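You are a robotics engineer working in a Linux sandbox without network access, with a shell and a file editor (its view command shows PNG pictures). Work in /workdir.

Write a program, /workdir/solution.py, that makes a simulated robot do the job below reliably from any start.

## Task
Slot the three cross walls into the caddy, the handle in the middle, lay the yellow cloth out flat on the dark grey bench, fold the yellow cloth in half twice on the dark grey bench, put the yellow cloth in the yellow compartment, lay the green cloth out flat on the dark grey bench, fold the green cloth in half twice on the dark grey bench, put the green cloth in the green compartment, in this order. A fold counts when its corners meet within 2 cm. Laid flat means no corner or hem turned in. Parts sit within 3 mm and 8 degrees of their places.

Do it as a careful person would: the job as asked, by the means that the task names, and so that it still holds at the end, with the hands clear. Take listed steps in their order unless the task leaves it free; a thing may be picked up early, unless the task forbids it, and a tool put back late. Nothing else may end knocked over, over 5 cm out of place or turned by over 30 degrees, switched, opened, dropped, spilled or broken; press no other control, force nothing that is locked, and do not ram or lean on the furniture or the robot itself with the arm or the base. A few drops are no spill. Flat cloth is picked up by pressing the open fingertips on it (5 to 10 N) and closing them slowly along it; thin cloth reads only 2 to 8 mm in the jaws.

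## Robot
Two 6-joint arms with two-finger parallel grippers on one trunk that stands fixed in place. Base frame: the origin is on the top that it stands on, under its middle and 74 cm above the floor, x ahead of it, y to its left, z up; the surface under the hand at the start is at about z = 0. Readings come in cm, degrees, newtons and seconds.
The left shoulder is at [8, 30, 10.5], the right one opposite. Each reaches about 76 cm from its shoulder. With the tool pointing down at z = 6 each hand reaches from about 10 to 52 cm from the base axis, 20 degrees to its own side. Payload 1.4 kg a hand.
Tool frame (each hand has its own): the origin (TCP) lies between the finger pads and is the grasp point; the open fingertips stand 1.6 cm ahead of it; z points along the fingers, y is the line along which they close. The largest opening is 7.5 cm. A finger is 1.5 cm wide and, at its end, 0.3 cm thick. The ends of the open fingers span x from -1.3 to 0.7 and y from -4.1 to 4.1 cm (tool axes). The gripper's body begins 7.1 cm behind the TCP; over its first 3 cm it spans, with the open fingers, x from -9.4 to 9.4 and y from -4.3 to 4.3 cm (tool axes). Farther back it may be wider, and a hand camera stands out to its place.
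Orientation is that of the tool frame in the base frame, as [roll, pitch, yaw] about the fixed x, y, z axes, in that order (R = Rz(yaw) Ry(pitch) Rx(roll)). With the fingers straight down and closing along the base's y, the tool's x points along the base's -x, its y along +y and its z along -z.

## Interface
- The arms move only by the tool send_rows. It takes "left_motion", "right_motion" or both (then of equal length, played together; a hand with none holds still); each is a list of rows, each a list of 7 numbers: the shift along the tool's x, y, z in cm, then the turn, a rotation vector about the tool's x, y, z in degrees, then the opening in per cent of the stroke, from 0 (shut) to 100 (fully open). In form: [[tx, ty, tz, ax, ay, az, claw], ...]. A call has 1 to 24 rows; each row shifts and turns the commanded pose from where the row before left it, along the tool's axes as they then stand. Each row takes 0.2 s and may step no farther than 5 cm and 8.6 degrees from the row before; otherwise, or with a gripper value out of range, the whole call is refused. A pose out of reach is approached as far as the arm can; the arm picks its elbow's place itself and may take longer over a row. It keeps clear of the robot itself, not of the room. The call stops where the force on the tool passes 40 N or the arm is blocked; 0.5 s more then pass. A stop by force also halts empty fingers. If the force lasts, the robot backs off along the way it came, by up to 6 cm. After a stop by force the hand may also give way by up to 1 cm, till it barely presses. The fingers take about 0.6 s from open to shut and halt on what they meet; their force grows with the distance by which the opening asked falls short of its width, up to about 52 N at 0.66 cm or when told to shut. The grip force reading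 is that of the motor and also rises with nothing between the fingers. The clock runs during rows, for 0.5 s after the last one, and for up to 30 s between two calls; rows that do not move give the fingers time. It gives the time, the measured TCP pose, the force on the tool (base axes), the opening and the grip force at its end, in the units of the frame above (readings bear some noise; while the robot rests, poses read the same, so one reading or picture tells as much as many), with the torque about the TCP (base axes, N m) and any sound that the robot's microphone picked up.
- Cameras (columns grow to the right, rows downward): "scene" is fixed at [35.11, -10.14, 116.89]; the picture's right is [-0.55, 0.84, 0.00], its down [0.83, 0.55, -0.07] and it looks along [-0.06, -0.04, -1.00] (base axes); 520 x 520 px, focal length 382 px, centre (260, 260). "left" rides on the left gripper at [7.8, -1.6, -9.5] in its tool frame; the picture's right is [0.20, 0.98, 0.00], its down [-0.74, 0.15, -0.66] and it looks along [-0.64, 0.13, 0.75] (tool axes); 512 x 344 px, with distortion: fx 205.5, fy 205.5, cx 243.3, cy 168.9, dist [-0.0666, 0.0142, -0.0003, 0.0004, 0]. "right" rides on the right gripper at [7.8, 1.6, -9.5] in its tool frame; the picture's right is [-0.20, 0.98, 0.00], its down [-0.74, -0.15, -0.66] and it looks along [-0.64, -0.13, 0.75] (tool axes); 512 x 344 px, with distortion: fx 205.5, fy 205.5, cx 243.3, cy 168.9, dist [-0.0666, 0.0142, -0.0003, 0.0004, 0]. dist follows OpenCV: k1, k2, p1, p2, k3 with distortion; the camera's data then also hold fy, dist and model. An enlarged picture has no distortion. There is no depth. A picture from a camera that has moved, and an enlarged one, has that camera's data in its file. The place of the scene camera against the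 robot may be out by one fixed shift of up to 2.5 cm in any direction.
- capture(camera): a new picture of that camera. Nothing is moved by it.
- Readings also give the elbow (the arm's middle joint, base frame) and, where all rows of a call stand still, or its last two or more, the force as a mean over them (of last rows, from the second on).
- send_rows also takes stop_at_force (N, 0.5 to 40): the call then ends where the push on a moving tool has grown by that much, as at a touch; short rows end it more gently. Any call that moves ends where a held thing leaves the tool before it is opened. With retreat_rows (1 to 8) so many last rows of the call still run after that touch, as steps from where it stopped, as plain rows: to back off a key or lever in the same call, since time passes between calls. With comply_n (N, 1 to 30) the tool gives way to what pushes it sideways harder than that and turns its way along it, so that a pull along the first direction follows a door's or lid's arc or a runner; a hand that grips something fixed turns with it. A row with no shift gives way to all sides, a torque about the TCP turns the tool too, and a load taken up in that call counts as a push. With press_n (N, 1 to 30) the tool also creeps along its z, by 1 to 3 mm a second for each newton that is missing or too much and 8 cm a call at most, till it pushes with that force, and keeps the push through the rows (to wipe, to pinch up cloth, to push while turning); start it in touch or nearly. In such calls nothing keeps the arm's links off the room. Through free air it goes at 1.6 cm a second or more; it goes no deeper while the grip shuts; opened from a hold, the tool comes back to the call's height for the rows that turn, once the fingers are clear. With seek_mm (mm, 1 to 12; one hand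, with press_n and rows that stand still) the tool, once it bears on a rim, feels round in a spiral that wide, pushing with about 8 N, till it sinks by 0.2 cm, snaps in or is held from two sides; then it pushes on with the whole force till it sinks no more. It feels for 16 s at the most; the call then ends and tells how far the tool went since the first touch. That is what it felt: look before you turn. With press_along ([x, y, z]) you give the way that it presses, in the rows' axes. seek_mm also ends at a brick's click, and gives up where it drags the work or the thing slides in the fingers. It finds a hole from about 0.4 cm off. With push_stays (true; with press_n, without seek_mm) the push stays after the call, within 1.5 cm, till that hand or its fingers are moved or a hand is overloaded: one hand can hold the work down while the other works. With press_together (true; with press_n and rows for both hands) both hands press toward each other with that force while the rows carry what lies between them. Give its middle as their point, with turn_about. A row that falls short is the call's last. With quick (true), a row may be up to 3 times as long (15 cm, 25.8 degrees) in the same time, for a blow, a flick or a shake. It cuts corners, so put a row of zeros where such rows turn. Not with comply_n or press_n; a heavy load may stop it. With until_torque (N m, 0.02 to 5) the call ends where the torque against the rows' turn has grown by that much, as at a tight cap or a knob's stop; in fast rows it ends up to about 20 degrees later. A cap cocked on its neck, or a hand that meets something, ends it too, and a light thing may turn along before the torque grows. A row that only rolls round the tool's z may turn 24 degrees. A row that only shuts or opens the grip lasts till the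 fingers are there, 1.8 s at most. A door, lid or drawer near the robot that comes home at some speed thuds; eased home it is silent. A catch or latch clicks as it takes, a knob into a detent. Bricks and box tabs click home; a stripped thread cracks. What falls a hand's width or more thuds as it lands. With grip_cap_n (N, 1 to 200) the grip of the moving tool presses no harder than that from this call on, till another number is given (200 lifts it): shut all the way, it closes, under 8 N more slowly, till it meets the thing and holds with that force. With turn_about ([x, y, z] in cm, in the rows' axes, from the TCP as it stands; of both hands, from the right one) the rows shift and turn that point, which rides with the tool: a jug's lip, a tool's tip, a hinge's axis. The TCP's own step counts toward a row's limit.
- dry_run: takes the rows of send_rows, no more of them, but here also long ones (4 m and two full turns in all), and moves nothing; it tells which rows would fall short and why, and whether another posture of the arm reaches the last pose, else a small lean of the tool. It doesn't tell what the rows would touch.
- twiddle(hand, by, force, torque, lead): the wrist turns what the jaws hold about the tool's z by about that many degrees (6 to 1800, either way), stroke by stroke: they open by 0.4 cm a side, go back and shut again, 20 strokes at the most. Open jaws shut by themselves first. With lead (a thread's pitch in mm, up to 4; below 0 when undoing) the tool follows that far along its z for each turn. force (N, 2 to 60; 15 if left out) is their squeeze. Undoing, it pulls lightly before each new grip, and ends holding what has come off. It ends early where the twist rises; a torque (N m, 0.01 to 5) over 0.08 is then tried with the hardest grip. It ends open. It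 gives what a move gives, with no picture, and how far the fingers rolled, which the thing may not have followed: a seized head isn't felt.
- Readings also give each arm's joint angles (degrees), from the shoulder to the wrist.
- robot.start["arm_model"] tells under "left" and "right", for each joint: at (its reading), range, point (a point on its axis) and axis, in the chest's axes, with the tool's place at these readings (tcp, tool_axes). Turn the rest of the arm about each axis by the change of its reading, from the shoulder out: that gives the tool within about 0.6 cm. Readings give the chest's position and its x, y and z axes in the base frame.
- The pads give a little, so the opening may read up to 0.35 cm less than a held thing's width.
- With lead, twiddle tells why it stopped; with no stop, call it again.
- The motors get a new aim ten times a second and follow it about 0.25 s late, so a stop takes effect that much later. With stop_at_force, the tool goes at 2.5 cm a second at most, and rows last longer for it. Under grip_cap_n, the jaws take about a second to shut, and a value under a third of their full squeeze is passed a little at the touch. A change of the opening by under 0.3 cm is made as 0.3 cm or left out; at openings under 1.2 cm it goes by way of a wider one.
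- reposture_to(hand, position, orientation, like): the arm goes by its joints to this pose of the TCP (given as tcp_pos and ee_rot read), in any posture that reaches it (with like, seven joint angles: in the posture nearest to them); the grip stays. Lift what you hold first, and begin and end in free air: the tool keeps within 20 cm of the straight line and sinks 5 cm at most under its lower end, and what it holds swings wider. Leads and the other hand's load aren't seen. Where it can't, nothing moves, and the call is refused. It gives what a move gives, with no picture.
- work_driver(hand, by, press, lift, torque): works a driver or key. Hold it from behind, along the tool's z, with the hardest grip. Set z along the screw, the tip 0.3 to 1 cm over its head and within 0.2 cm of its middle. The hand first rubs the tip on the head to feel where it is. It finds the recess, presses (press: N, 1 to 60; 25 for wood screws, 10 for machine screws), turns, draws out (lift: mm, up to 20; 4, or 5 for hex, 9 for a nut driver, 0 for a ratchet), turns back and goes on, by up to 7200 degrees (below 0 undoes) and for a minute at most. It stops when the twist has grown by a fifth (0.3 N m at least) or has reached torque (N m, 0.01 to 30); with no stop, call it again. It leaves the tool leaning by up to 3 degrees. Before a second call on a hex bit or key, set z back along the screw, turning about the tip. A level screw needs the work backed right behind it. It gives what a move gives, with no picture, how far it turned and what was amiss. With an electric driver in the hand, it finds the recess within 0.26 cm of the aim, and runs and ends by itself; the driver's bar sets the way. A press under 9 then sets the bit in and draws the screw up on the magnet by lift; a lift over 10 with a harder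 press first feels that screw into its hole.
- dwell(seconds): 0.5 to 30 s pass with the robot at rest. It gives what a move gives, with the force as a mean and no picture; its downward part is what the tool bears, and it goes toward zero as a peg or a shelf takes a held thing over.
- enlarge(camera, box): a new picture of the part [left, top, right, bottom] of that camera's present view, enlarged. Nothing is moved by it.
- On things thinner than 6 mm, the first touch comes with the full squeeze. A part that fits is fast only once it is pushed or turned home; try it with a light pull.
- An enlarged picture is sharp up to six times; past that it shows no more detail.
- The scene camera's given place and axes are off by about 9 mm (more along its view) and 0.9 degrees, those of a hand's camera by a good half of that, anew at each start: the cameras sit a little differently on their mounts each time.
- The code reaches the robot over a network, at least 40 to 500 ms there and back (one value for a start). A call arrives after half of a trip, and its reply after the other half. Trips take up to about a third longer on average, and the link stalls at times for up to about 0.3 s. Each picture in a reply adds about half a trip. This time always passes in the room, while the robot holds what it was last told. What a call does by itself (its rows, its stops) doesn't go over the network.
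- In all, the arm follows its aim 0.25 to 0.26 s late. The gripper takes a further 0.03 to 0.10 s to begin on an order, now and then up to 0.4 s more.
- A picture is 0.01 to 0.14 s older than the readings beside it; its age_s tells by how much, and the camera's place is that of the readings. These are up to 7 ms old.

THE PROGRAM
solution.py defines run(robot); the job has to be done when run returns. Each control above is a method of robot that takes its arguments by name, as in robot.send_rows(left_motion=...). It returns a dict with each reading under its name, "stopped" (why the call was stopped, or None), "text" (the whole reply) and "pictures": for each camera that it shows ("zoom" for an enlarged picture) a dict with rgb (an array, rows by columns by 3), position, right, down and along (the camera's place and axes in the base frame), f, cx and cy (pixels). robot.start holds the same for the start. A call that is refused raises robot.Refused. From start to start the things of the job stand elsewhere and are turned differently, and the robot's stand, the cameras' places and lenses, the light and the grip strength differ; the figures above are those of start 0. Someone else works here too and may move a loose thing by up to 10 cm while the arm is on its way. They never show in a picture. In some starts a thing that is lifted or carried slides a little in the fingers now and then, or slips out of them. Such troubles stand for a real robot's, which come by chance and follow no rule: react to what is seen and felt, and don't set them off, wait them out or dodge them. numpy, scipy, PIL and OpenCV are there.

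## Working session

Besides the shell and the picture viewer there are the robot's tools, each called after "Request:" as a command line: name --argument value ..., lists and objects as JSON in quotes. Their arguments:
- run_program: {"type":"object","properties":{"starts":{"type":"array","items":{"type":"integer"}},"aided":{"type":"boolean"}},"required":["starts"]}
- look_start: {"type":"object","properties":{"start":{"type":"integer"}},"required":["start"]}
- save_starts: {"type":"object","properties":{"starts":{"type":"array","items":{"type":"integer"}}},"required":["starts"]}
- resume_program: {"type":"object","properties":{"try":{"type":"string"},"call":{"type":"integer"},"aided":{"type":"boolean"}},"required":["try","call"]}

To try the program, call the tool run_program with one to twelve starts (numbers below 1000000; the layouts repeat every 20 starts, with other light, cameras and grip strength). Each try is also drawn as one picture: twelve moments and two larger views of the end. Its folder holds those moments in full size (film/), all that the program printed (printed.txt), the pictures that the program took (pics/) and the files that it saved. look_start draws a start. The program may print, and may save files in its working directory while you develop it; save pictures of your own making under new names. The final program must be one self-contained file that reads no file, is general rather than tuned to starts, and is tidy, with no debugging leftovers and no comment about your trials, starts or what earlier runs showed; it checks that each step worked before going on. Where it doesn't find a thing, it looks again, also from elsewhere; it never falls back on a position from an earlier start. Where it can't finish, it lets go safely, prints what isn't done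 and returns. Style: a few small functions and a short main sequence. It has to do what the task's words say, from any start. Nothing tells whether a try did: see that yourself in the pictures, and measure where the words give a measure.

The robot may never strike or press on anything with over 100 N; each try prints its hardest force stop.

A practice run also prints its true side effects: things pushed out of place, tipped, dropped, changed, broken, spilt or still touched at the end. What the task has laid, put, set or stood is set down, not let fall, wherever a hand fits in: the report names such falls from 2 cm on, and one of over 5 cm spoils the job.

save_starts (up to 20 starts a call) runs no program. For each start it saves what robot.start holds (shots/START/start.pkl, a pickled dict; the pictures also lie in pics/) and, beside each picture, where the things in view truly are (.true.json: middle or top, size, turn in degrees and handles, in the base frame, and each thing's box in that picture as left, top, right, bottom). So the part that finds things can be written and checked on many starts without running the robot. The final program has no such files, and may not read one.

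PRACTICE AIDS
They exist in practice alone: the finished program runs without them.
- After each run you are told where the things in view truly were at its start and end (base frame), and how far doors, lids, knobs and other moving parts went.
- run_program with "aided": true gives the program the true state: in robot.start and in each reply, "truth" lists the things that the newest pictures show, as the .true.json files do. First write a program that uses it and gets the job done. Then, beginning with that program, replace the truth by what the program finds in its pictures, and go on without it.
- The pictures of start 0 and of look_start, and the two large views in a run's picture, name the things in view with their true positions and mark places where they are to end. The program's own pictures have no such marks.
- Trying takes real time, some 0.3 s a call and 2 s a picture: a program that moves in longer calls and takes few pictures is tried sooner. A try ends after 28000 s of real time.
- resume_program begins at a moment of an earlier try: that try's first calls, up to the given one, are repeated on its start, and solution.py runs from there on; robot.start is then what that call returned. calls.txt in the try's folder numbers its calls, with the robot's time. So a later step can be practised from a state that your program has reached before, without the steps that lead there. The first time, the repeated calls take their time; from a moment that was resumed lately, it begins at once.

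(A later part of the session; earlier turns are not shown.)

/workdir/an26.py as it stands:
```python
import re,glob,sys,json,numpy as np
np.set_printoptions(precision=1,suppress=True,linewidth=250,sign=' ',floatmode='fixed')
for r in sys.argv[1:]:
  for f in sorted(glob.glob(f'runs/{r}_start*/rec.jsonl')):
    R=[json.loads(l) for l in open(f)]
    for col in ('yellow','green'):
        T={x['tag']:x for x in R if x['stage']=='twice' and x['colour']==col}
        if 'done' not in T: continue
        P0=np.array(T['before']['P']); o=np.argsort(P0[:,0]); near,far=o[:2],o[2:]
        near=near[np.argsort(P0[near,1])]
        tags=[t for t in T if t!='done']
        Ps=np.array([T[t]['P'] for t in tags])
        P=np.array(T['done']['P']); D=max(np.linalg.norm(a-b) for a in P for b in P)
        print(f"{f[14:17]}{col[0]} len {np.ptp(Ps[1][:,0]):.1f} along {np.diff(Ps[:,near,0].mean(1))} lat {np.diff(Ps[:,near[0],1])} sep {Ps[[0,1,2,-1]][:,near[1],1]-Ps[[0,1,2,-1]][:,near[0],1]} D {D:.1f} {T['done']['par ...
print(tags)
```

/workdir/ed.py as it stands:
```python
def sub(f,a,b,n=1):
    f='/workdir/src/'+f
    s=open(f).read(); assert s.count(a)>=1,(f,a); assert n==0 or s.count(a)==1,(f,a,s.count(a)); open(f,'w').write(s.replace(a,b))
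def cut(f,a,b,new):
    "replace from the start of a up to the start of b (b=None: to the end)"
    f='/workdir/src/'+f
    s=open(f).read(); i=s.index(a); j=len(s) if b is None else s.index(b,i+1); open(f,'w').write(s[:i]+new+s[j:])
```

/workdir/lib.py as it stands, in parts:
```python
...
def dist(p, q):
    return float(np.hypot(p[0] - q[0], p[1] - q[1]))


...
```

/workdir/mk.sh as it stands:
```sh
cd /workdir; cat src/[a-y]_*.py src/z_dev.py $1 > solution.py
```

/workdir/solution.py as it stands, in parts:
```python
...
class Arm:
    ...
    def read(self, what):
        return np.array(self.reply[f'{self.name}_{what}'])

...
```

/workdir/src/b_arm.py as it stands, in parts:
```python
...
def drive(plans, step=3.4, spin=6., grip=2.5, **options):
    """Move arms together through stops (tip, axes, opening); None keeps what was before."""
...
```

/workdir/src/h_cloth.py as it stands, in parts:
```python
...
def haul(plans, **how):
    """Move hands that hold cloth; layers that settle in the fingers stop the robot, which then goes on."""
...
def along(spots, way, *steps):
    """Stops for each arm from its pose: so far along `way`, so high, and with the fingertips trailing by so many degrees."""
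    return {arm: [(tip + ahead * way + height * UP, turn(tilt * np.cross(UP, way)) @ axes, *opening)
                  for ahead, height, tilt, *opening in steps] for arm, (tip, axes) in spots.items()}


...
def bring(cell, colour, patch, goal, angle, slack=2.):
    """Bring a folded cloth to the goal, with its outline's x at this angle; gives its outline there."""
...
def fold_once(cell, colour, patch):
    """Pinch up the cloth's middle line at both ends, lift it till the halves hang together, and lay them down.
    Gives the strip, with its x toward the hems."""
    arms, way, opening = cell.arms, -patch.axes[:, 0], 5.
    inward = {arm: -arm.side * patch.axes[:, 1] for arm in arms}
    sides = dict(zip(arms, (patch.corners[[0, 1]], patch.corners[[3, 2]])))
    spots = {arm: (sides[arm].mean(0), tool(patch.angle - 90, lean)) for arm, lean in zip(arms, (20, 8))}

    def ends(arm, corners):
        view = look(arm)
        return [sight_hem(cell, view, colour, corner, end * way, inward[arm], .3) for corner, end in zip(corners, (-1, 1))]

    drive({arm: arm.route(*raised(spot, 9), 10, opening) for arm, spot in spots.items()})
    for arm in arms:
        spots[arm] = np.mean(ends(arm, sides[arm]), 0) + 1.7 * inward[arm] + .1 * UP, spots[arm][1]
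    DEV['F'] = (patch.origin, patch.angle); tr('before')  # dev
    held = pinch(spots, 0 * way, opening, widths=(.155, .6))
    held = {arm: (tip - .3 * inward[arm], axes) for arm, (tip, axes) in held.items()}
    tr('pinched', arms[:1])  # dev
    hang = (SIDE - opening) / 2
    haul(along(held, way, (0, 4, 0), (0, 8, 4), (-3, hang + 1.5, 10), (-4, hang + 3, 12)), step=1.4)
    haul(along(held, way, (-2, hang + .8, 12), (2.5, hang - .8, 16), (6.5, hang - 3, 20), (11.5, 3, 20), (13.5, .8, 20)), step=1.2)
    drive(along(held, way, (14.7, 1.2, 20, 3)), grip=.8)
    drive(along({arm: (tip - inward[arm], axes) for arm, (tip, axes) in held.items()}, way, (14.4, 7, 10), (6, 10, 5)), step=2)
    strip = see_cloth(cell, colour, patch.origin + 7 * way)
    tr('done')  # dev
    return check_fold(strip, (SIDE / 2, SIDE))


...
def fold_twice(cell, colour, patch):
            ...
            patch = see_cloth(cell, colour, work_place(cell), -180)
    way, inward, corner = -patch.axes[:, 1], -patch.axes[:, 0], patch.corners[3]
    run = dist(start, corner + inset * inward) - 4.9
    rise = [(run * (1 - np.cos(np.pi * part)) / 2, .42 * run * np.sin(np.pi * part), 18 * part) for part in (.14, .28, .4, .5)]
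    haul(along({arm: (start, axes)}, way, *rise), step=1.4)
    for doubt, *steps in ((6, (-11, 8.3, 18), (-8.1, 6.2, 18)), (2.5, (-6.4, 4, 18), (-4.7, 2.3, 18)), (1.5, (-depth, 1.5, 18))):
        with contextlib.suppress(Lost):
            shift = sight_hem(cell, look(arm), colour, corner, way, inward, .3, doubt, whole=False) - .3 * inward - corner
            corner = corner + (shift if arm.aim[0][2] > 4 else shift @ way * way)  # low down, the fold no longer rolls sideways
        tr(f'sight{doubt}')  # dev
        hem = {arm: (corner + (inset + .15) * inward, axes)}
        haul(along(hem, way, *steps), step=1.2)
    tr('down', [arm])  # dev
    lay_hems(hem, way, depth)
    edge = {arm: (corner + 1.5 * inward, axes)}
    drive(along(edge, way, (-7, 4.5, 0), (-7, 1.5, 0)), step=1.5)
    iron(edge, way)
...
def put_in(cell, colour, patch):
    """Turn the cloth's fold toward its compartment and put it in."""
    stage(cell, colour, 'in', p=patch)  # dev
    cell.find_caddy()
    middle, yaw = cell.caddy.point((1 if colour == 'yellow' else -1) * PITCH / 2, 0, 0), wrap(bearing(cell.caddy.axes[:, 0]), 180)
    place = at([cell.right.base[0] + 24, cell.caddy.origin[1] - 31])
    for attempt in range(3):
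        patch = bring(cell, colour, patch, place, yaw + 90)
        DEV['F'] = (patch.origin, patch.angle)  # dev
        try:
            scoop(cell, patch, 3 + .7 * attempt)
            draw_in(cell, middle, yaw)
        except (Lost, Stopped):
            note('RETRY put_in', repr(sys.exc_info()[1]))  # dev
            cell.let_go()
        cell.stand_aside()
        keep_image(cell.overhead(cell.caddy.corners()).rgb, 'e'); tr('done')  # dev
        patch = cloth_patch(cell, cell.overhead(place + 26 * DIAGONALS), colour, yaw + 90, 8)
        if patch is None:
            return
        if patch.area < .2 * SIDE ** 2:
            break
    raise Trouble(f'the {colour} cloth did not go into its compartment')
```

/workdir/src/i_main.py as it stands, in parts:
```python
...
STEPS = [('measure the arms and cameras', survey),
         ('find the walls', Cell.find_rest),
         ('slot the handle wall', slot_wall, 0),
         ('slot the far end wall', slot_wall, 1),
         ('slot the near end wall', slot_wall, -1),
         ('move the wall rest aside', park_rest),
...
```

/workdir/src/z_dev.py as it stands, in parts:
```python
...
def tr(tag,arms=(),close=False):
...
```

View /workdir/v/m.jpg

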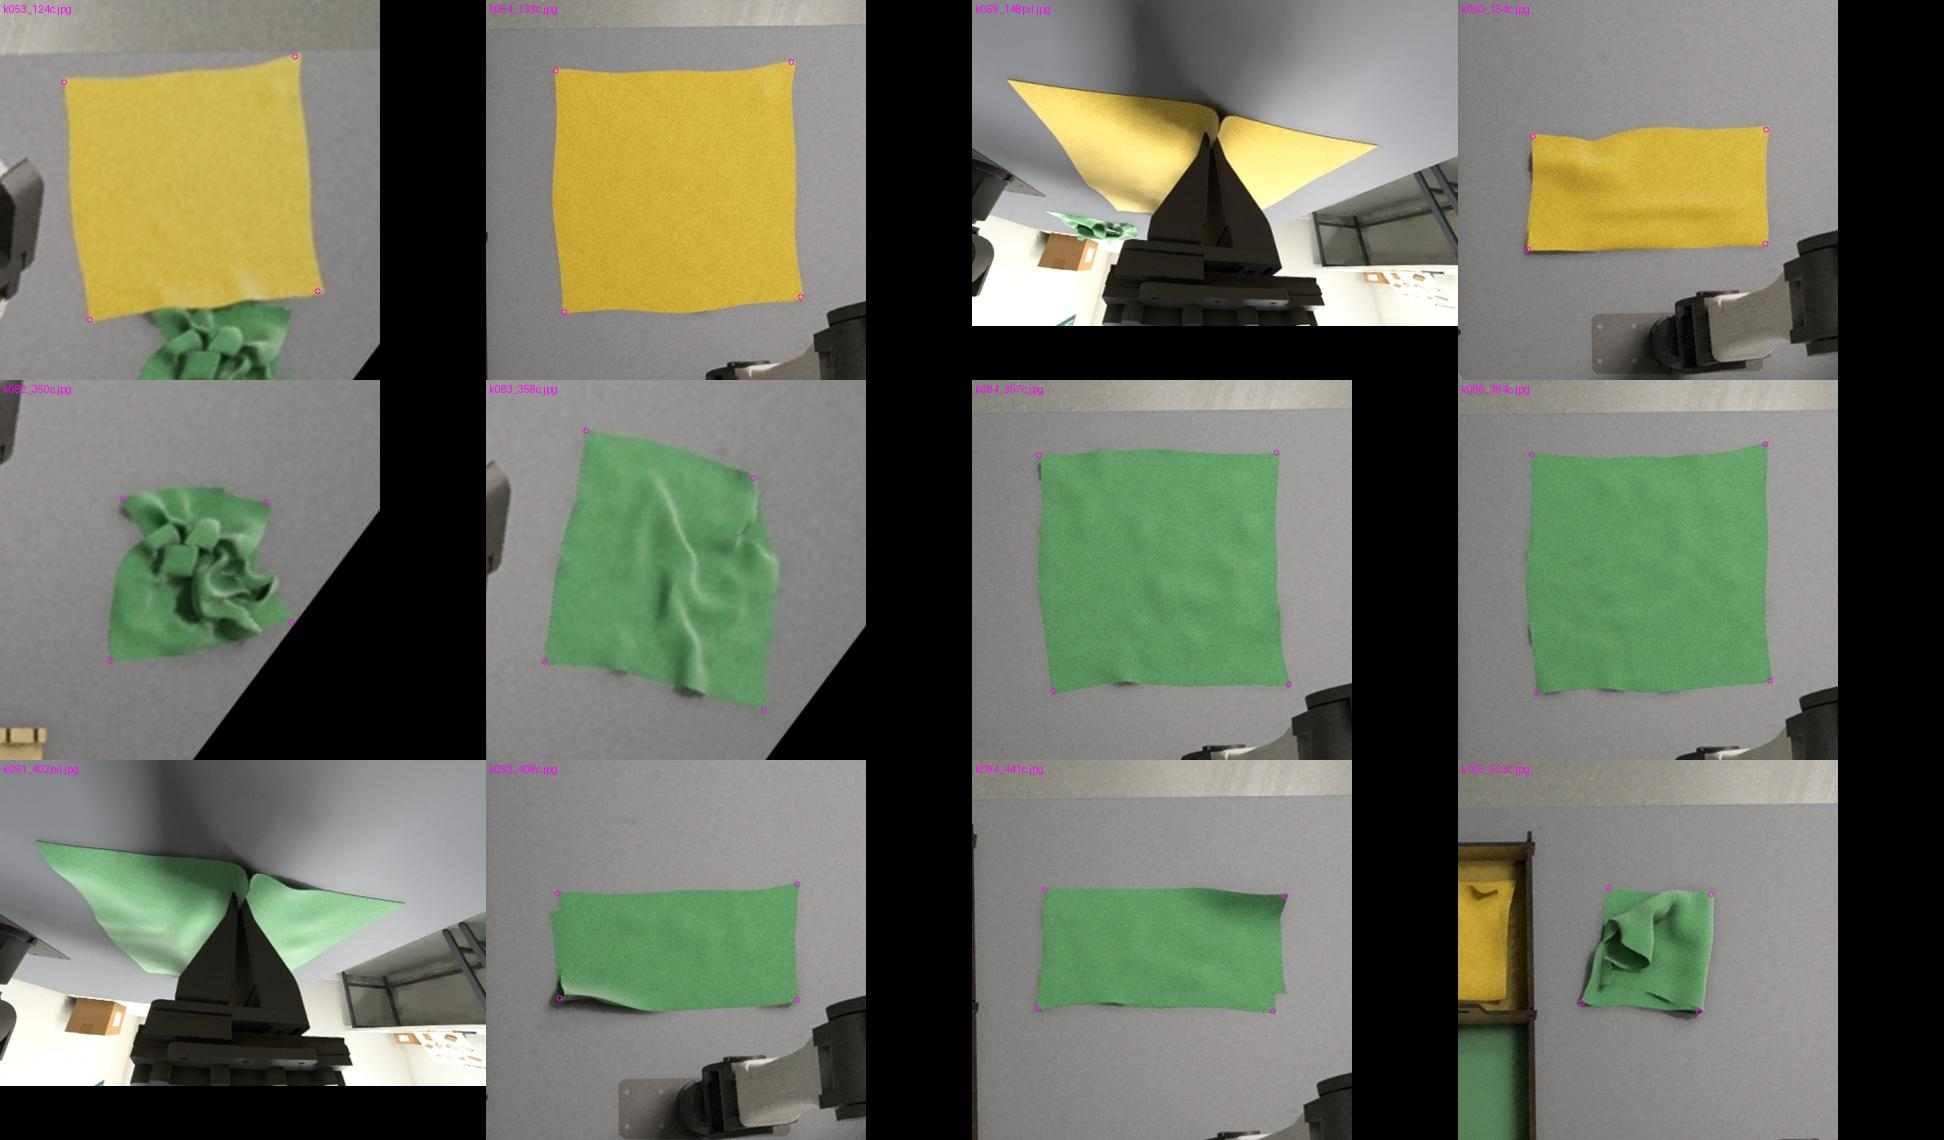

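```bash
cd /workdir; cat e42.py e41.py e40.py | head -90; cat mockf.py
```

```text
CHOICES['twice']=dict(cap=[200,10])
def crease_test(cell,arm,corner,way,inward,axes):
    for side in (1.,3.3):
        spot={arm:(corner+side*inward,axes)}
        drive(along(spot,way,(-1.8,3,0,2.),(-1.8,1.6,0,2.)),step=1.5)
        drive(along(spot,way,(-1.8,.4,0,2.)),step=.3)
        bear(spot,14); send({arm:[arm.row(inverse(arm.base,*arm.command))]*15}); bear(spot,0)
        drive(along(spot,way,(-1.8,4,0,2.)),step=1.5)


def run(robot):
    cell=DEV['cell']=Cell(Spy(robot))
    rng=np.random.default_rng(int(robot.start['pictures']['scene']['rgb'].astype(int).sum()))
    pick=lambda *v: v[rng.integers(len(v))]
    def stage(name,**par): DEV['stage']=name; PAR.clear(); PAR.update(par); note('PAR',name,par)
    try:
        survey(cell); cell.find_rest(); home=cell.rest.pose
        for index in (0,1,-1): slot_wall(cell,index)
        cell.persist(move_rest,A(-10,-40.7,0))
        for colour in ('yellow','green'):
            DEV['colour']=colour; mark(cell,colour)
            try:
                stage('flat'); p=lay_flat(cell,colour); mark(cell,colour+'flat',p=p)
                stage('once'); p=fold_once(cell,colour,p); mark(cell,colour+'once',p=p)
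                stage('twice',path=pick('low','mid','arc'),depth=4.3); p=fold_twice(cell,colour,p); mark(cell,colour+'twice',p=p)
                stage('in',depth=pick(2.3,3,3.7)); put_in(cell,colour,p); mark(cell,colour+'in')
            except Trouble as e:
                note('TROUBLE',e,traceback.format_exc()); cell.let_go(); return
    except Exception: note(traceback.format_exc())


def run(robot):
    cell=DEV['cell']=Cell(Spy(robot))
    rng=np.random.default_rng(int(robot.start['pictures']['scene']['rgb'].astype(int).sum()))
    pick=lambda *v: v[rng.integers(len(v))]
    def stage(name,**par): DEV['stage']=name; PAR.clear(); PAR.update(par); note('PAR',name,par)
    try:
        survey(cell); cell.find_rest(); home=cell.rest.pose
        for index in (0,1,-1): slot_wall(cell,index)
        cell.persist(move_rest,A(-10,-40.7,0))
        for colour in ('yellow','green'):
            DEV['colour']=colour; mark(cell,colour)
            try:
                stage('flat'); p=lay_flat(cell,colour); mark(cell,colour+'flat',p=p)
                stage('once',**pick(dict(shift=.8,open=3,z=1.2),dict(shift=1.8,open=3,z=1.2),dict(shift=1.2,open=1.6,z=1.2),dict(shift=2.6,open=3,z=1.2))); p=fold_once(cell,colour,p); mark(cell,colour+'once',p=p)
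                stage('twice'); p=fold_twice(cell,colour,p); mark(cell,colour+'twice',p=p)
                stage('in'); put_in(cell,colour,p); mark(cell,colour+'in')
            except Trouble as e:
                note('TROUBLE',e,traceback.format_exc()); cell.let_go(); return
        cell.persist(move_rest,at(home[0]),[bearing(home[1][:,0])]); cell.stand_aside(); mark(cell,'end')
    except Exception: note(traceback.format_exc())
# where can the first fold be made?
import sys,pickle,os,numpy as np
from mock import Mock
g={}; exec(open('/workdir/solution.py').read(),g); m=Mock(0); os.makedirs('/tmp/mockf',exist_ok=True); os.chdir('/tmp/mockf')
g['Arm'].width=property(lambda a:.4)
def patch(c,ang,s=(29,28.7)):
    G=g['ground_grid']((-s[0]/2-1,-s[1]/2-1),(s[0]/2+1,s[1]/2+1),.2); mask=(abs(G[...,0])<s[0]/2)&(abs(G[...,1])<s[1]/2)
    return g['Patch'](G@g['turn']([0,0,-ang])+c,mask,ang)
g['sight_hem']=lambda cell,v,c,corner,o,i,s,d=0,whole=1:corner+i*s; g['tr']=g['log']=g['check_fold']=g['see_cloth']=lambda *a:None
import copy
Mock0=lambda:copy.copy(m)
for ang in (-12,-6,0,6,12):
    print('angle',ang)
    for dx in (4,2,0,-2,-4):
        row=''
        for dy in (4,2,0,-2,-4):
            cell=g['Cell'](Mock0()); cell.stand_aside()
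            try: g['fold_once'](cell,'yellow',patch(np.array([32.5+dx,-26.1+dy,0]),ang)); cell.stand_aside(); row+='  ok '
            except g['Trouble'] as e: row+='  '+str(e)[4]+'  '
        print(dx,row)
```

```bash
cd /workdir; for f in $(ls -d runs/0{78,79,80}_start* | awk -F_ '!s[$1]++'); do echo $f; grep -n -A22 '^def fold_twice' $f/solution.py | grep -E "rise|low|run =|run,|for doubt" | cut -c1-260; done; python3 an26.py 080 079; python3 an24.py 080 | cut -c1-160; grep -l "park_rest\|move_rest" e*.py | tr '\n' ' '; cat e36.py | head -30
```

```text
runs/078_start85
1485-    run = dist(start, hem) - depth - .6
1486-    rise = [(run * (1 - np.cos(np.pi * part)) / 2, .42 * run * np.sin(np.pi * part), 18 * part) for part in (.14, .28, .4, .5)]
1487-    haul(along({arm: (start, axes)}, way, *rise), step=1.4)
1488-    for doubt, steps in ((6, ((-depth - 6.5, 6.5, 18), (-depth - 4, 4, 18))), (2.5, ())):
runs/079_start132
1478-    run = dist(start, hem) - depth - .6
1479-    rise = [(run * (1 - np.cos(np.pi * part)) / 2, .42 * run * np.sin(np.pi * part), 18 * part) for part in (.14, .28, .4, .5)]
1480-    haul(along({arm: (start, axes)}, way, *rise), step=1.4)
1481-    for doubt, steps in ((6, ((-depth - 6.5, 6.5, 18), (-depth - 4, 4, 18))), (2.5, ())):
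runs/080_start144
1501-    run = dist(start, corner + inset * inward) - 4.9
1502-    rise = [(run * (1 - np.cos(np.pi * part)) / 2, .42 * run * np.sin(np.pi * part), 18 * part) for part in (.14, .28, .4, .5)]
1503-    haul(along({arm: (start, axes)}, way, *rise), step=1.4)
1504-    for doubt, steps in zip((6, 2.5, 1.5), (*PATHS[PAR['path']], [(-short, 1.5, 18)])):
144y len 24.6 along [ 0.4  0.4  0.0 -0.1 -0.1] lat [ 0.4 -0.6  0.0  0.0  0.0] sep [ 0.3 -0.1  0.3  0.4] D 3.4 {'path': 'low', 'depth': 4.3}
144g len 24.6 along [ 0.1  0.4 -0.2 -0.1  0.0] lat [-0.0 -0.4 -0.1  0.0  0.0] sep [ 0.5  0.5  0.7  0.8] D 3.2 {'path': 'arc', 'depth': 4.3}
145y len 24.9 along [ 0.0 -0.2  0.0 -1.6 -0.3] lat [ 0.0 -0.2  0.0 -1.1 -0.1] sep [ 0.8  0.8  1.0  1.0] D 3.1 {'path': 'low', 'depth': 4.3}
145g len 24.8 along [ 0.0 -1.1  0.0 -1.9 -0.1] lat [ 0.0  0.3  0.0 -0.2  0.0] sep [ 0.5  0.5  0.6  0.6] D 2.0 {'path': 'low', 'depth': 4.3}
146y len 25.2 along [ 0.0 -0.3 -0.0 -0.1 -0.0] lat [ 0.0  0.0  0.0  0.0  0.0] sep [ 0.4  0.4  0.4  0.3] D 2.0 {'path': 'mid', 'depth': 4.3}
146g len 25.0 along [ 0.0 -0.5 -0.0 -0.1 -0.0] lat [ 0.0  0.1  0.0  0.0  0.0] sep [ 0.4  0.4  0.4  0.4] D 2.1 {'path': 'mid', 'depth': 4.3}
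147y len 25.1 along [-0.0 -0.3  0.0  0.0  0.3] lat [-0.1  0.1  0.0  0.0 -0.2] sep [ 0.2  0.3  0.3  0.3] D 2.5 {'path': 'arc', 'depth': 4.3}
147g len 24.6 along [ 0.0 -0.6 -0.1 -0.5 -0.0] lat [ 0.0  0.1  0.0  0.1  0.0] sep [ 0.5  0.5  0.6  0.6] D 1.6 {'path': 'arc', 'depth': 4.3}
148y len 25.4 along [ 0.0 -0.1  0.0 -0.1  0.0] lat [ 0.0  0.1  0.0  0.1 -0.1] sep [ 0.6  0.6  0.5  0.5] D 2.0 {'path': 'mid', 'depth': 4.3}
148g len 25.1 along [ 0.0 -0.3 -0.1 -0.0  0.1] lat [ 0.0  0.0  0.0  0.1 -0.2] sep [ 0.5  0.5  0.6  0.5] D 2.7 {'path': 'mid', 'depth': 4.3}
149y len 25.0 along [ 0.0 -0.5  0.0 -0.8 -0.9] lat [ 0.0  0.1  0.0 -0.5 -0.8] sep [ 0.5  0.5  0.5  0.5] D 2.0 {'path': 'low', 'depth': 4.3}
149g len 25.1 along [-0.0  0.1  0.0 -0.8 -0.2] lat [ 0.0 -0.0  0.0 -0.5 -0.1] sep [ 0.4  0.4  0.4  0.4] D 1.7 {'path': 'low', 'depth': 4.3}
150y len 25.4 along [ 0.0  0.0 -0.1 -0.0 -0.0] lat [ 0.1  0.0  0.0  0.0  0.0] sep [ 0.6  0.6  0.6  0.5] D 2.3 {'path': 'arc', 'depth': 4.3}
150g len 24.1 along [ 1.1 -0.3 -0.1 -0.1 -0.1] lat [ 0.1 -0.3 -0.1  0.0  0.0] sep [ 0.6  0.4  0.8  0.9] D 3.1 {'path': 'mid', 'depth': 4.3}
151y len 25.2 along [ 0.0 -0.1 -0.1 -1.7 -0.2] lat [ 0.0  0.0 -0.1 -0.8 -0.2] sep [ 0.3  0.3  0.4  0.4] D 3.0 {'path': 'mid', 'depth': 4.3}
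151g len 24.7 along [ 0.0 -0.2  0.0 -0.9 -0.9] lat [ 0.0  0.1  0.0 -0.2 -0.5] sep [ 0.5  0.5  0.5  0.5] D 1.7 {'path': 'low', 'depth': 4.3}
153y len 24.0 along [-0.0 -0.0 -0.3 -0.0  0.0] lat [-0.1  0.1 -0.1  0.1  0.0] sep [ 0.5  0.6  0.5  0.5] D 2.8 {'path': 'arc', 'depth': 4.3}
153g len 26.4 along [ 0.2  0.1 -0.1  0.0  0.1] lat [ 0.0  0.1 -0.0  0.0  0.0] sep [ 0.7  0.8  0.6  0.6] D 3.9 {'path': 'arc', 'depth': 4.3}
163y len 24.4 along [ 0.2  0.2  0.0 -0.1  0.0] lat [ 0.4 -0.7  0.0  0.0  0.0] sep [ 0.1 -0.2  0.5  0.5] D 3.5 {'path': 'mid', 'depth': 4.3}
132y len 25.6 along [ 0.3 -1.7 -0.3] lat [-0.3  0.4 -0.1] sep [ 0.2  0.3  0.3  0.4] D 2.4 {}
132g len 24.5 along [ 0.5 -1.5 -1.2] lat [-0.1 -0.5  0.4] sep [ 0.2  0.1  0.3  0.3] D 3.7 {}
133y len 25.9 along [ 0.2 -0.5  0.0] lat [ 0.0  0.1  0.0] sep [ 0.9  0.9  0.9  0.9] D 1.8 {}
134y len 25.1 along [ 1.3 -0.6  0.0] lat [-2.0  0.2  0.0] sep [ 0.9  2.8  2.6  2.6] D 4.1 {}
134g len 25.2 along [ 0.3 -0.2 -0.0] lat [-0.1 -0.1  0.1] sep [ 0.9  1.0  1.0  1.0] D 1.7 {}
135y len 26.5 along [ 0.8 -0.7  0.0] lat [-0.4  0.2  0.0] sep [ 1.0  1.2  1.1  1.1] D 1.7 {}
135g len 26.6 along [ 0.8 -0.6  0.0] lat [-0.3  0.2  0.0] sep [ 1.0  1.0  1.0  1.0] D 2.0 {}
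136y len 25.8 along [ 0.1 -0.5  0.1] lat [-0.1  0.2  0.0] sep [ 0.7  0.7  0.7  0.7] D 1.8 {}
136g len 25.2 along [ 0.3 -1.1  0.0] lat [-0.1  0.2  0.0] sep [ 0.9  0.8  0.8  0.8] D 1.7 {}
137y len 25.2 along [-0.0 -1.4 -0.1] lat [-0.1  0.3  0.1] sep [ 0.8  0.9  1.0  1.0] D 1.6 {}
137g len 24.3 along [ 0.3 -1.2  0.0] lat [-0.7  0.2  0.0] sep [ 0.7  1.1  0.9  0.9] D 1.6 {}
138y len 26.5 along [ 0.3 -1.2 -0.1] lat [-0.1  0.1  0.1] sep [ 1.0  1.1  1.1  1.0] D 1.4 {}
138g len 24.5 along [ 1.2 -0.9 -0.1] lat [-1.5  0.1  0.1] sep [ 0.7  1.8  1.6  1.5] D 4.2 {}
139y len 25.4 along [ 0.2 -1.1 -0.1] lat [-0.1  0.1  0.1] sep [ 0.8  0.9  0.9  0.8] D 1.8 {}
139g len 26.5 along [-0.3  0.9 -2.3  0.0] lat [ 0.3 -0.9  0.1  0.0] sep [ 0.8  0.7  1.0  0.8] D 3.5 {}
141y len 26.6 along [ 0.2 -0.8  0.0] lat [-0.2  0.2  0.0] sep [ 0.8  0.9  0.9  0.8] D 1.4 {}
141g len 24.7 along [ 1.0 -1.6  0.0] lat [-1.7 -0.9  0.0] sep [ 0.9  2.3  2.6  2.6] D 4.5 {}
142y len 25.4 along [ 0.4 -0.9  0.0] lat [-0.2  0.4  0.0] sep [ 0.8  1.0  0.9  0.9] D 1.7 {}
142g len 25.2 along [ 0.2 -0.3 -0.1] lat [-0.1  0.2  0.0] sep [ 0.7  0.7  0.6  0.6] D 1.7 {}
['before', 'pinched', 'down', 'ironed']
144y w0.32 nearshift [ 0.7 -0.2] [ 0.  -0.1] tip [ 2.6  4.4  1.4] n [ 0.4 -0.2  0.2] [-0.4  0.2  0.1] lo [-0.7  0.8  1.5] hi [-2.4  1.7  0.5] D 3.4 3.4 end 2.4
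144g w0.34 nearshift [ 0.3 -0.4] [ 0.  0.] tip [ 3.   4.1  1.5] n [ 0.2 -0.4  0.1] [-0.2  0.4  0.1] lo [-1.1  0.4  0.8] hi [-2.4  1.4  0.7] D 3.2 3.2 end 2.2
145y w0.33 nearshift [-2.1 -1.3] [-0.  -0.1] tip [ 5.   4.9  1.6] n [ 0.2 -0.5  0.2] [-0.2  0.5  0.1] lo [ 1.7  1.9  1.5] hi [ 0.2  2.5  0.6] D 3.1 3.0 end 3.6
145g w0.32 nearshift [-3.1  0.1] [-0.  -0.1] tip [ 5.2  4.   1.7] n [ 0.1 -0.3  0.1] [-0.1  0.3  0.1] lo [ 0.9  0.7  1.4] hi [ 0.1  1.5  0.9] D 2.0 1.8 end 3.0
146y w0.32 nearshift [-0.4 -0. ] [ 0.  0.] tip [ 3.1  4.1  1.6] n [ 0.1  0.1  0.1] [-0.1 -0.1  0.2] lo [-0.6  0.1  1.6] hi [-1.4  1.   1. ] D 2.0 1.7 end 1.6
146g w0.49 nearshift [-0.6  0.1] [ 0.  0.] tip [ 3.2  4.2  1.7] n [-0.  -0.2  0.1] [ 0.   0.2  0.1] lo [-0.7  0.2  1.3] hi [-1.4  1.1  0.9] D 2.1 1.9 end 1.8
147y w0.36 nearshift [-0.  -0.2] [-0.  0.] tip [ 2.7  3.9  1.5] n [ 0.  -0.2  0.1] [-0.   0.2  0.1] lo [-1.1  0.4  1. ] hi [-1.9  1.5  0.4] D 2.5 2.5 end 2.1
147g w0.36 nearshift [-1.3  0.2] [-0.1  0. ] tip [ 3.3  3.6  1.5] n [ 0.  -0.3  0.1] [ 0.   0.3  0.1] lo [-0.6 -0.2  1.3] hi [-1.3  0.2  0.8] D 1.6 1.4 end 1.4
148y w0.32 nearshift [-0.2  0.1] [-0.   0.1] tip [ 3.   3.9  1.5] n [ 0.  -0.2  0.1] [-0.   0.2  0.1] lo [-0.5 -0.1  1.5] hi [-1.1  1.1  1.1] D 2.0 1.7 end 1.4
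148g w0.29 nearshift [-0.3 -0.1] [-0.   0.1] tip [ 2.9  4.   1.7] n [ 0.  -0.3  0.1] [-0.   0.3  0.1] lo [-1.3  0.6  1.2] hi [-1.7  1.4  1.3] D 2.7 2.4 end 2.0
149y w0.34 nearshift [-2.2 -1.2] [ 0.1 -0.1] tip [ 4.2  4.9  1.5] n [ 0.  -0.2  0.1] [-0.1  0.2  0.1] lo [ 1.1  0.8  1.4] hi [-0.   1.7  0.5] D 2.0 1.9 end 3.2
149g w0.34 nearshift [-0.9 -0.6] [ 0.1 -0. ] tip [ 3.6  4.3  1.5] n [ 0.  -0.2  0.1] [-0.   0.2  0.1] lo [-0.2  0.   1.2] hi [-1.2  0.9  0.6] D 1.7 1.6 end 1.5
150y w0.37 nearshift [-0.1  0.1] [ 0. -0.] tip [ 3.2  3.7  1.6] n [ 0.  -0.3  0.2] [-0.   0.3  0.1] lo [-0.7  0.1  1.3] hi [-1.8  1.2  0.3] D 2.3 2.3 end 1.5
150g w0.34 nearshift [ 0.5 -0.1] [ 0.  -0.1] tip [ 3.2  2.5  1.5] n [ 0.2 -0.5  0.1] [-0.2  0.5  0.1] lo [-0.2  0.5  1.6] hi [-2.1  1.4  1.1] D 3.1 2.9 end 1.8
151y w0.32 nearshift [-2.1 -1.1] [-0.1  0. ] tip [ 4.9  5.4  1.9] n [ 0.1  0.2  0.1] [-0.1 -0.2  0.2] lo [ 1.2  1.4  1.7] hi [ 0.   2.7  1.1] D 3.0 2.9 end 2.9
151g w0.38 nearshift [-2.  -0.6] [-0.  0.] tip [ 4.2  4.2  1.7] n [-0.   0.2  0.1] [ 0.  -0.2  0.1] lo [ 0.8  0.7  1.1] hi [ 0.2  1.2  0.9] D 1.7 1.5 end 2.6
153y w0.33 nearshift [-0.4  0. ] [ 0.  0.] tip [ 3.   3.6  1.6] n [ 0.1 -0.3  0.1] [-0.1  0.3  0.1] lo [-1.1  2.1  1.1] hi [-0.4 -0.   1.2] D 2.8 2.6 end 2.7
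153g w0.37 nearshift [ 0.3  0.1] [ 0.  0.] tip [ 2.6  4.3  1.6] n [ 0.4 -0.3  0.2] [-0.4  0.3  0.1] lo [ 0.5  1.8  0.7] hi [-2.8  2.   0.1] D 3.9 3.9 end 4.7
163y w0.33 nearshift [ 0.3 -0.1] [ 0.1 -0.1] tip [ 3.   4.3  1.8] n [-0.4  0.2  0.1] [ 0.4 -0.2  0.2] lo [-0.3  1.   2. ] hi [-2.1  2.2  1.1] D 3.5 3.4 end 2.0
e17.py e20.py e25.py e26.py e30.py e31.py e34.py e35.py e37.py e38.py e40.py e41.py e9.py 

def run(robot):
    cell,ex,run_,name=resume(robot,[f'{i:03d}' for i in range(62,200)])
    colour=DEV['colour']; DEV['stage']='in'
    try:
        PAR.update(lean=55,pin=5,opening=3.2,force=3,depth=2.2)
        put_in(cell,colour,ex['p'])
    except Exception: note(traceback.format_exc())
```

```bash
cd /workdir; PYTHONPATH=. python3 - <<'E'
from ed import *
sub('h_cloth.py',"""(-3, hang + 1.5, 10), (-4, hang + 3, 12)), step=1.4)
    haul(along(held, way, (-2, hang + .8, 12), (2.5, hang - .8, 16), (6.5""","""(-3, hang + 1.5, 10), (-7, hang + 2.7, 12)), step=1.4)
    tr('hung', arms[:1])  # dev
    haul(along(held, way, (2.5, hang - .6, 16), (6.5""")
sub('h_cloth.py',"""    drive(along(held, way, (14.7, 1.2, 20, 3)), grip=.8)
""","""    tr('down', arms[:1])  # dev
    drive(along(held, way, (14.7, 1.2, 20, 3)), grip=.8)
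""")
sub('h_cloth.py',"""    run = dist(start, corner + inset * inward) - 4.9
    rise = [(run * (1 - np.cos(np.pi * part)) / 2, .42 * run * np.sin(np.pi * part), 18 * part) for part in (.14, .28, .4, .5)]
    haul(along({arm: (start, axes)}, way, *rise), step=1.4)
    for doubt, *steps in ((6, (-11, 8.3, 18), (-8.1, 6.2, 18)), (2.5, (-6.4, 4, 18), (-4.7, 2.3, 18)), (1.5, (-depth, 1.5, 18))):
""","""    tr('unpinned', [arm])  # dev
    haul(along({arm: (start, axes)}, way, (2.2, 3.2, 3), (5.2, 6.4, 5), (8.2, 8.8, 7), (10.6, 9.6, 9)), step=1.4)
    for doubt, *steps in ((6, (-11, 9.4, 18), (-8.1, 7.6, 18)), (2.5, (-6, 5.5, 18), (-4.6, 3.1, 18)), (1.5, (-depth, 1.5, 18))):
""")
sub('h_cloth.py',"if arm.aim[0][2] > 4 else","if arm.aim[0][2] > 5 else")
sub('h_cloth.py',"""    for attempt in range(3):
        patch = bring(cell, colour, patch, place, yaw + 90)
""","""    angle = yaw - 270  # turning clockwise draws the top layer toward its corner
    for attempt in range(3):
        patch = bring(cell, colour, patch, place, angle)
""")
sub('h_cloth.py',"colour, yaw + 90, 8)","colour, angle, 8)")
E
cat > e45.py <<'E'
STEPS[:]=STEPS[:7]
E
bash mk.sh e43.py; SP=28.4 python3 mockc.py 500 0 5 2>&1 | grep -E 'RETRY|TROUBLE|Trouble|## end|Gave'; sed -i "s/g\['tr'\]=g\['log'\]/g['tr']=g['log']/" mockf.py; python3 mockf.py 2>&1 | tail -32; cat mockc.py | head -60
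```

```text
## end call 629 t=1150.4
## end call 626 t=1146.2
angle -12
4   ok   ok   ok   ok   ok 
2   ok   ok   ok   ok   ok 
0   ok   ok   ok   ok   ok 
-2   r    ok   ok   ok   ok 
-4   r    ok   ok   ok   ok 
angle -6
4   ok   ok   ok   ok   ok 
2   ok   ok   ok   ok   ok 
0   ok   ok   ok   ok   ok 
-2   ok   ok   ok   ok   ok 
-4   ok   ok   ok   ok   ok 
angle 0
4   ok   ok   ok   ok   ok 
2   ok   ok   ok   ok   ok 
0   ok   ok   ok   ok   ok 
-2   ok   ok   ok   ok   ok 
-4   ok   ok   ok   ok   ok 
angle 6
4   ok   ok   ok   ok   ok 
2   ok   ok   ok   ok   ok 
0   ok   ok   ok   ok   ok 
-2   ok   ok   ok   ok   ok 
-4   ok   ok   ok   ok   ok 
angle 12
4   ok   ok   ok   ok   ok 
2   ok   ok   ok   ok   ok 
0   ok   ok   ok   ok   ok 
-2   ok   ok   ok   ok   ok 
-4   ok   ok   ok   ok   ok 
# whole pipeline offline, with a made-up cloth
import sys,pickle,os,numpy as np
from mock import Mock
def go(n,show):
    g={}; exec(open('/workdir/solution.py').read(),g); os.chdir('/workdir'); m=Mock(n)
    os.makedirs('/tmp/mock',exist_ok=True); os.chdir('/tmp/mock'); os.system('rm -f *')
    fit0=g['fit']
    g['fit']=lambda v,b,w,o=(),**k: fit0(v,b,w,o,**k) if v.size[0]==v.size[1] else (b,.5)
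    g['Arm'].width=property(lambda a: float(a.read('gripper_width')) if a.read('gripper_width')>.25 else type('W',(float,),{'__lt__':lambda s,o:o>.3,'__gt__':lambda s,o:True})(.4))
    g['solve_errors']=lambda arms,s,c:(c,[1]*6)
    S={}
    def see(cell,colour,expected,toward=0.):
        cell.stand_aside(); st=g['DEV']['stage']; k=S[colour,st]=S.get((colour,st),0)+1; g['DEV']['view']=None
        s={'flat':(28.4,28.4),'once':(14.2,28.4),'twice':(14,14.1),'in':(14,14)}[st]; ang=toward-ANG
        if st=='flat' and k>1: expected=np.array([32.5,-26.1,0])
        if st=='flat' and k==1: ang=30
        if st=='twice' and k<=2: s=(14.2,28.4)
        if st=='flat' and k==2: s=(SP,SP); expected=np.array([43-SP/2,-23.5,0])
        G=g['ground_grid']((-s[0]/2-1,-s[1]/2-1),(s[0]/2+1,s[1]/2+1),.2); mask=(abs(G[...,0])<s[0]/2)&(abs(G[...,1])<s[1]/2)
        return g['Patch'](G@g['turn']([0,0,-ang])+expected,mask,toward)
    g['see_cloth']=see; g['Patch'].bow=(-.4,.3); g['sight_hem']=lambda cell,v,c,corner,o,i,s,d=0,whole=1:corner+i*s; g['tr']=g['keep_patch']=g['cloth_patch']=lambda *a:None
    if SKIP: g['slot_wall']=lambda cell,i:(cell.slotted.append(i),cell.waiting.pop(),setattr(cell,'rest',g['rest_with'](cell.waiting).placed(*cell.rest.pose)))
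    g['run'](m); L=[l for l in open('log.txt') if l.startswith(('##','== move','Trou','  File','RETRY',' spread','   span','   STOP','   TEXT')) or 'Error' in l or 'Trouble' in l]; print(n,''.join(L)[-show:])
ANG=float(os.environ.get('ANG',0)); SKIP=int(os.environ.get('SKIP',1)); SP=float(os.environ.get('SP',20))
for n in sys.argv[2:]: go(int(n),int(sys.argv[1]))
```

```bash
cd /workdir; bash mk.sh e45.py; tail -3 solution.py; python3 -c "import ast;ast.parse(open('solution.py').read())"
```

```text
    DEV['rng']=np.random.default_rng(int(robot.start['pictures']['scene']['rgb'].astype(int).sum()))
    main(Spy(robot))
STEPS[:]=STEPS[:7]
```

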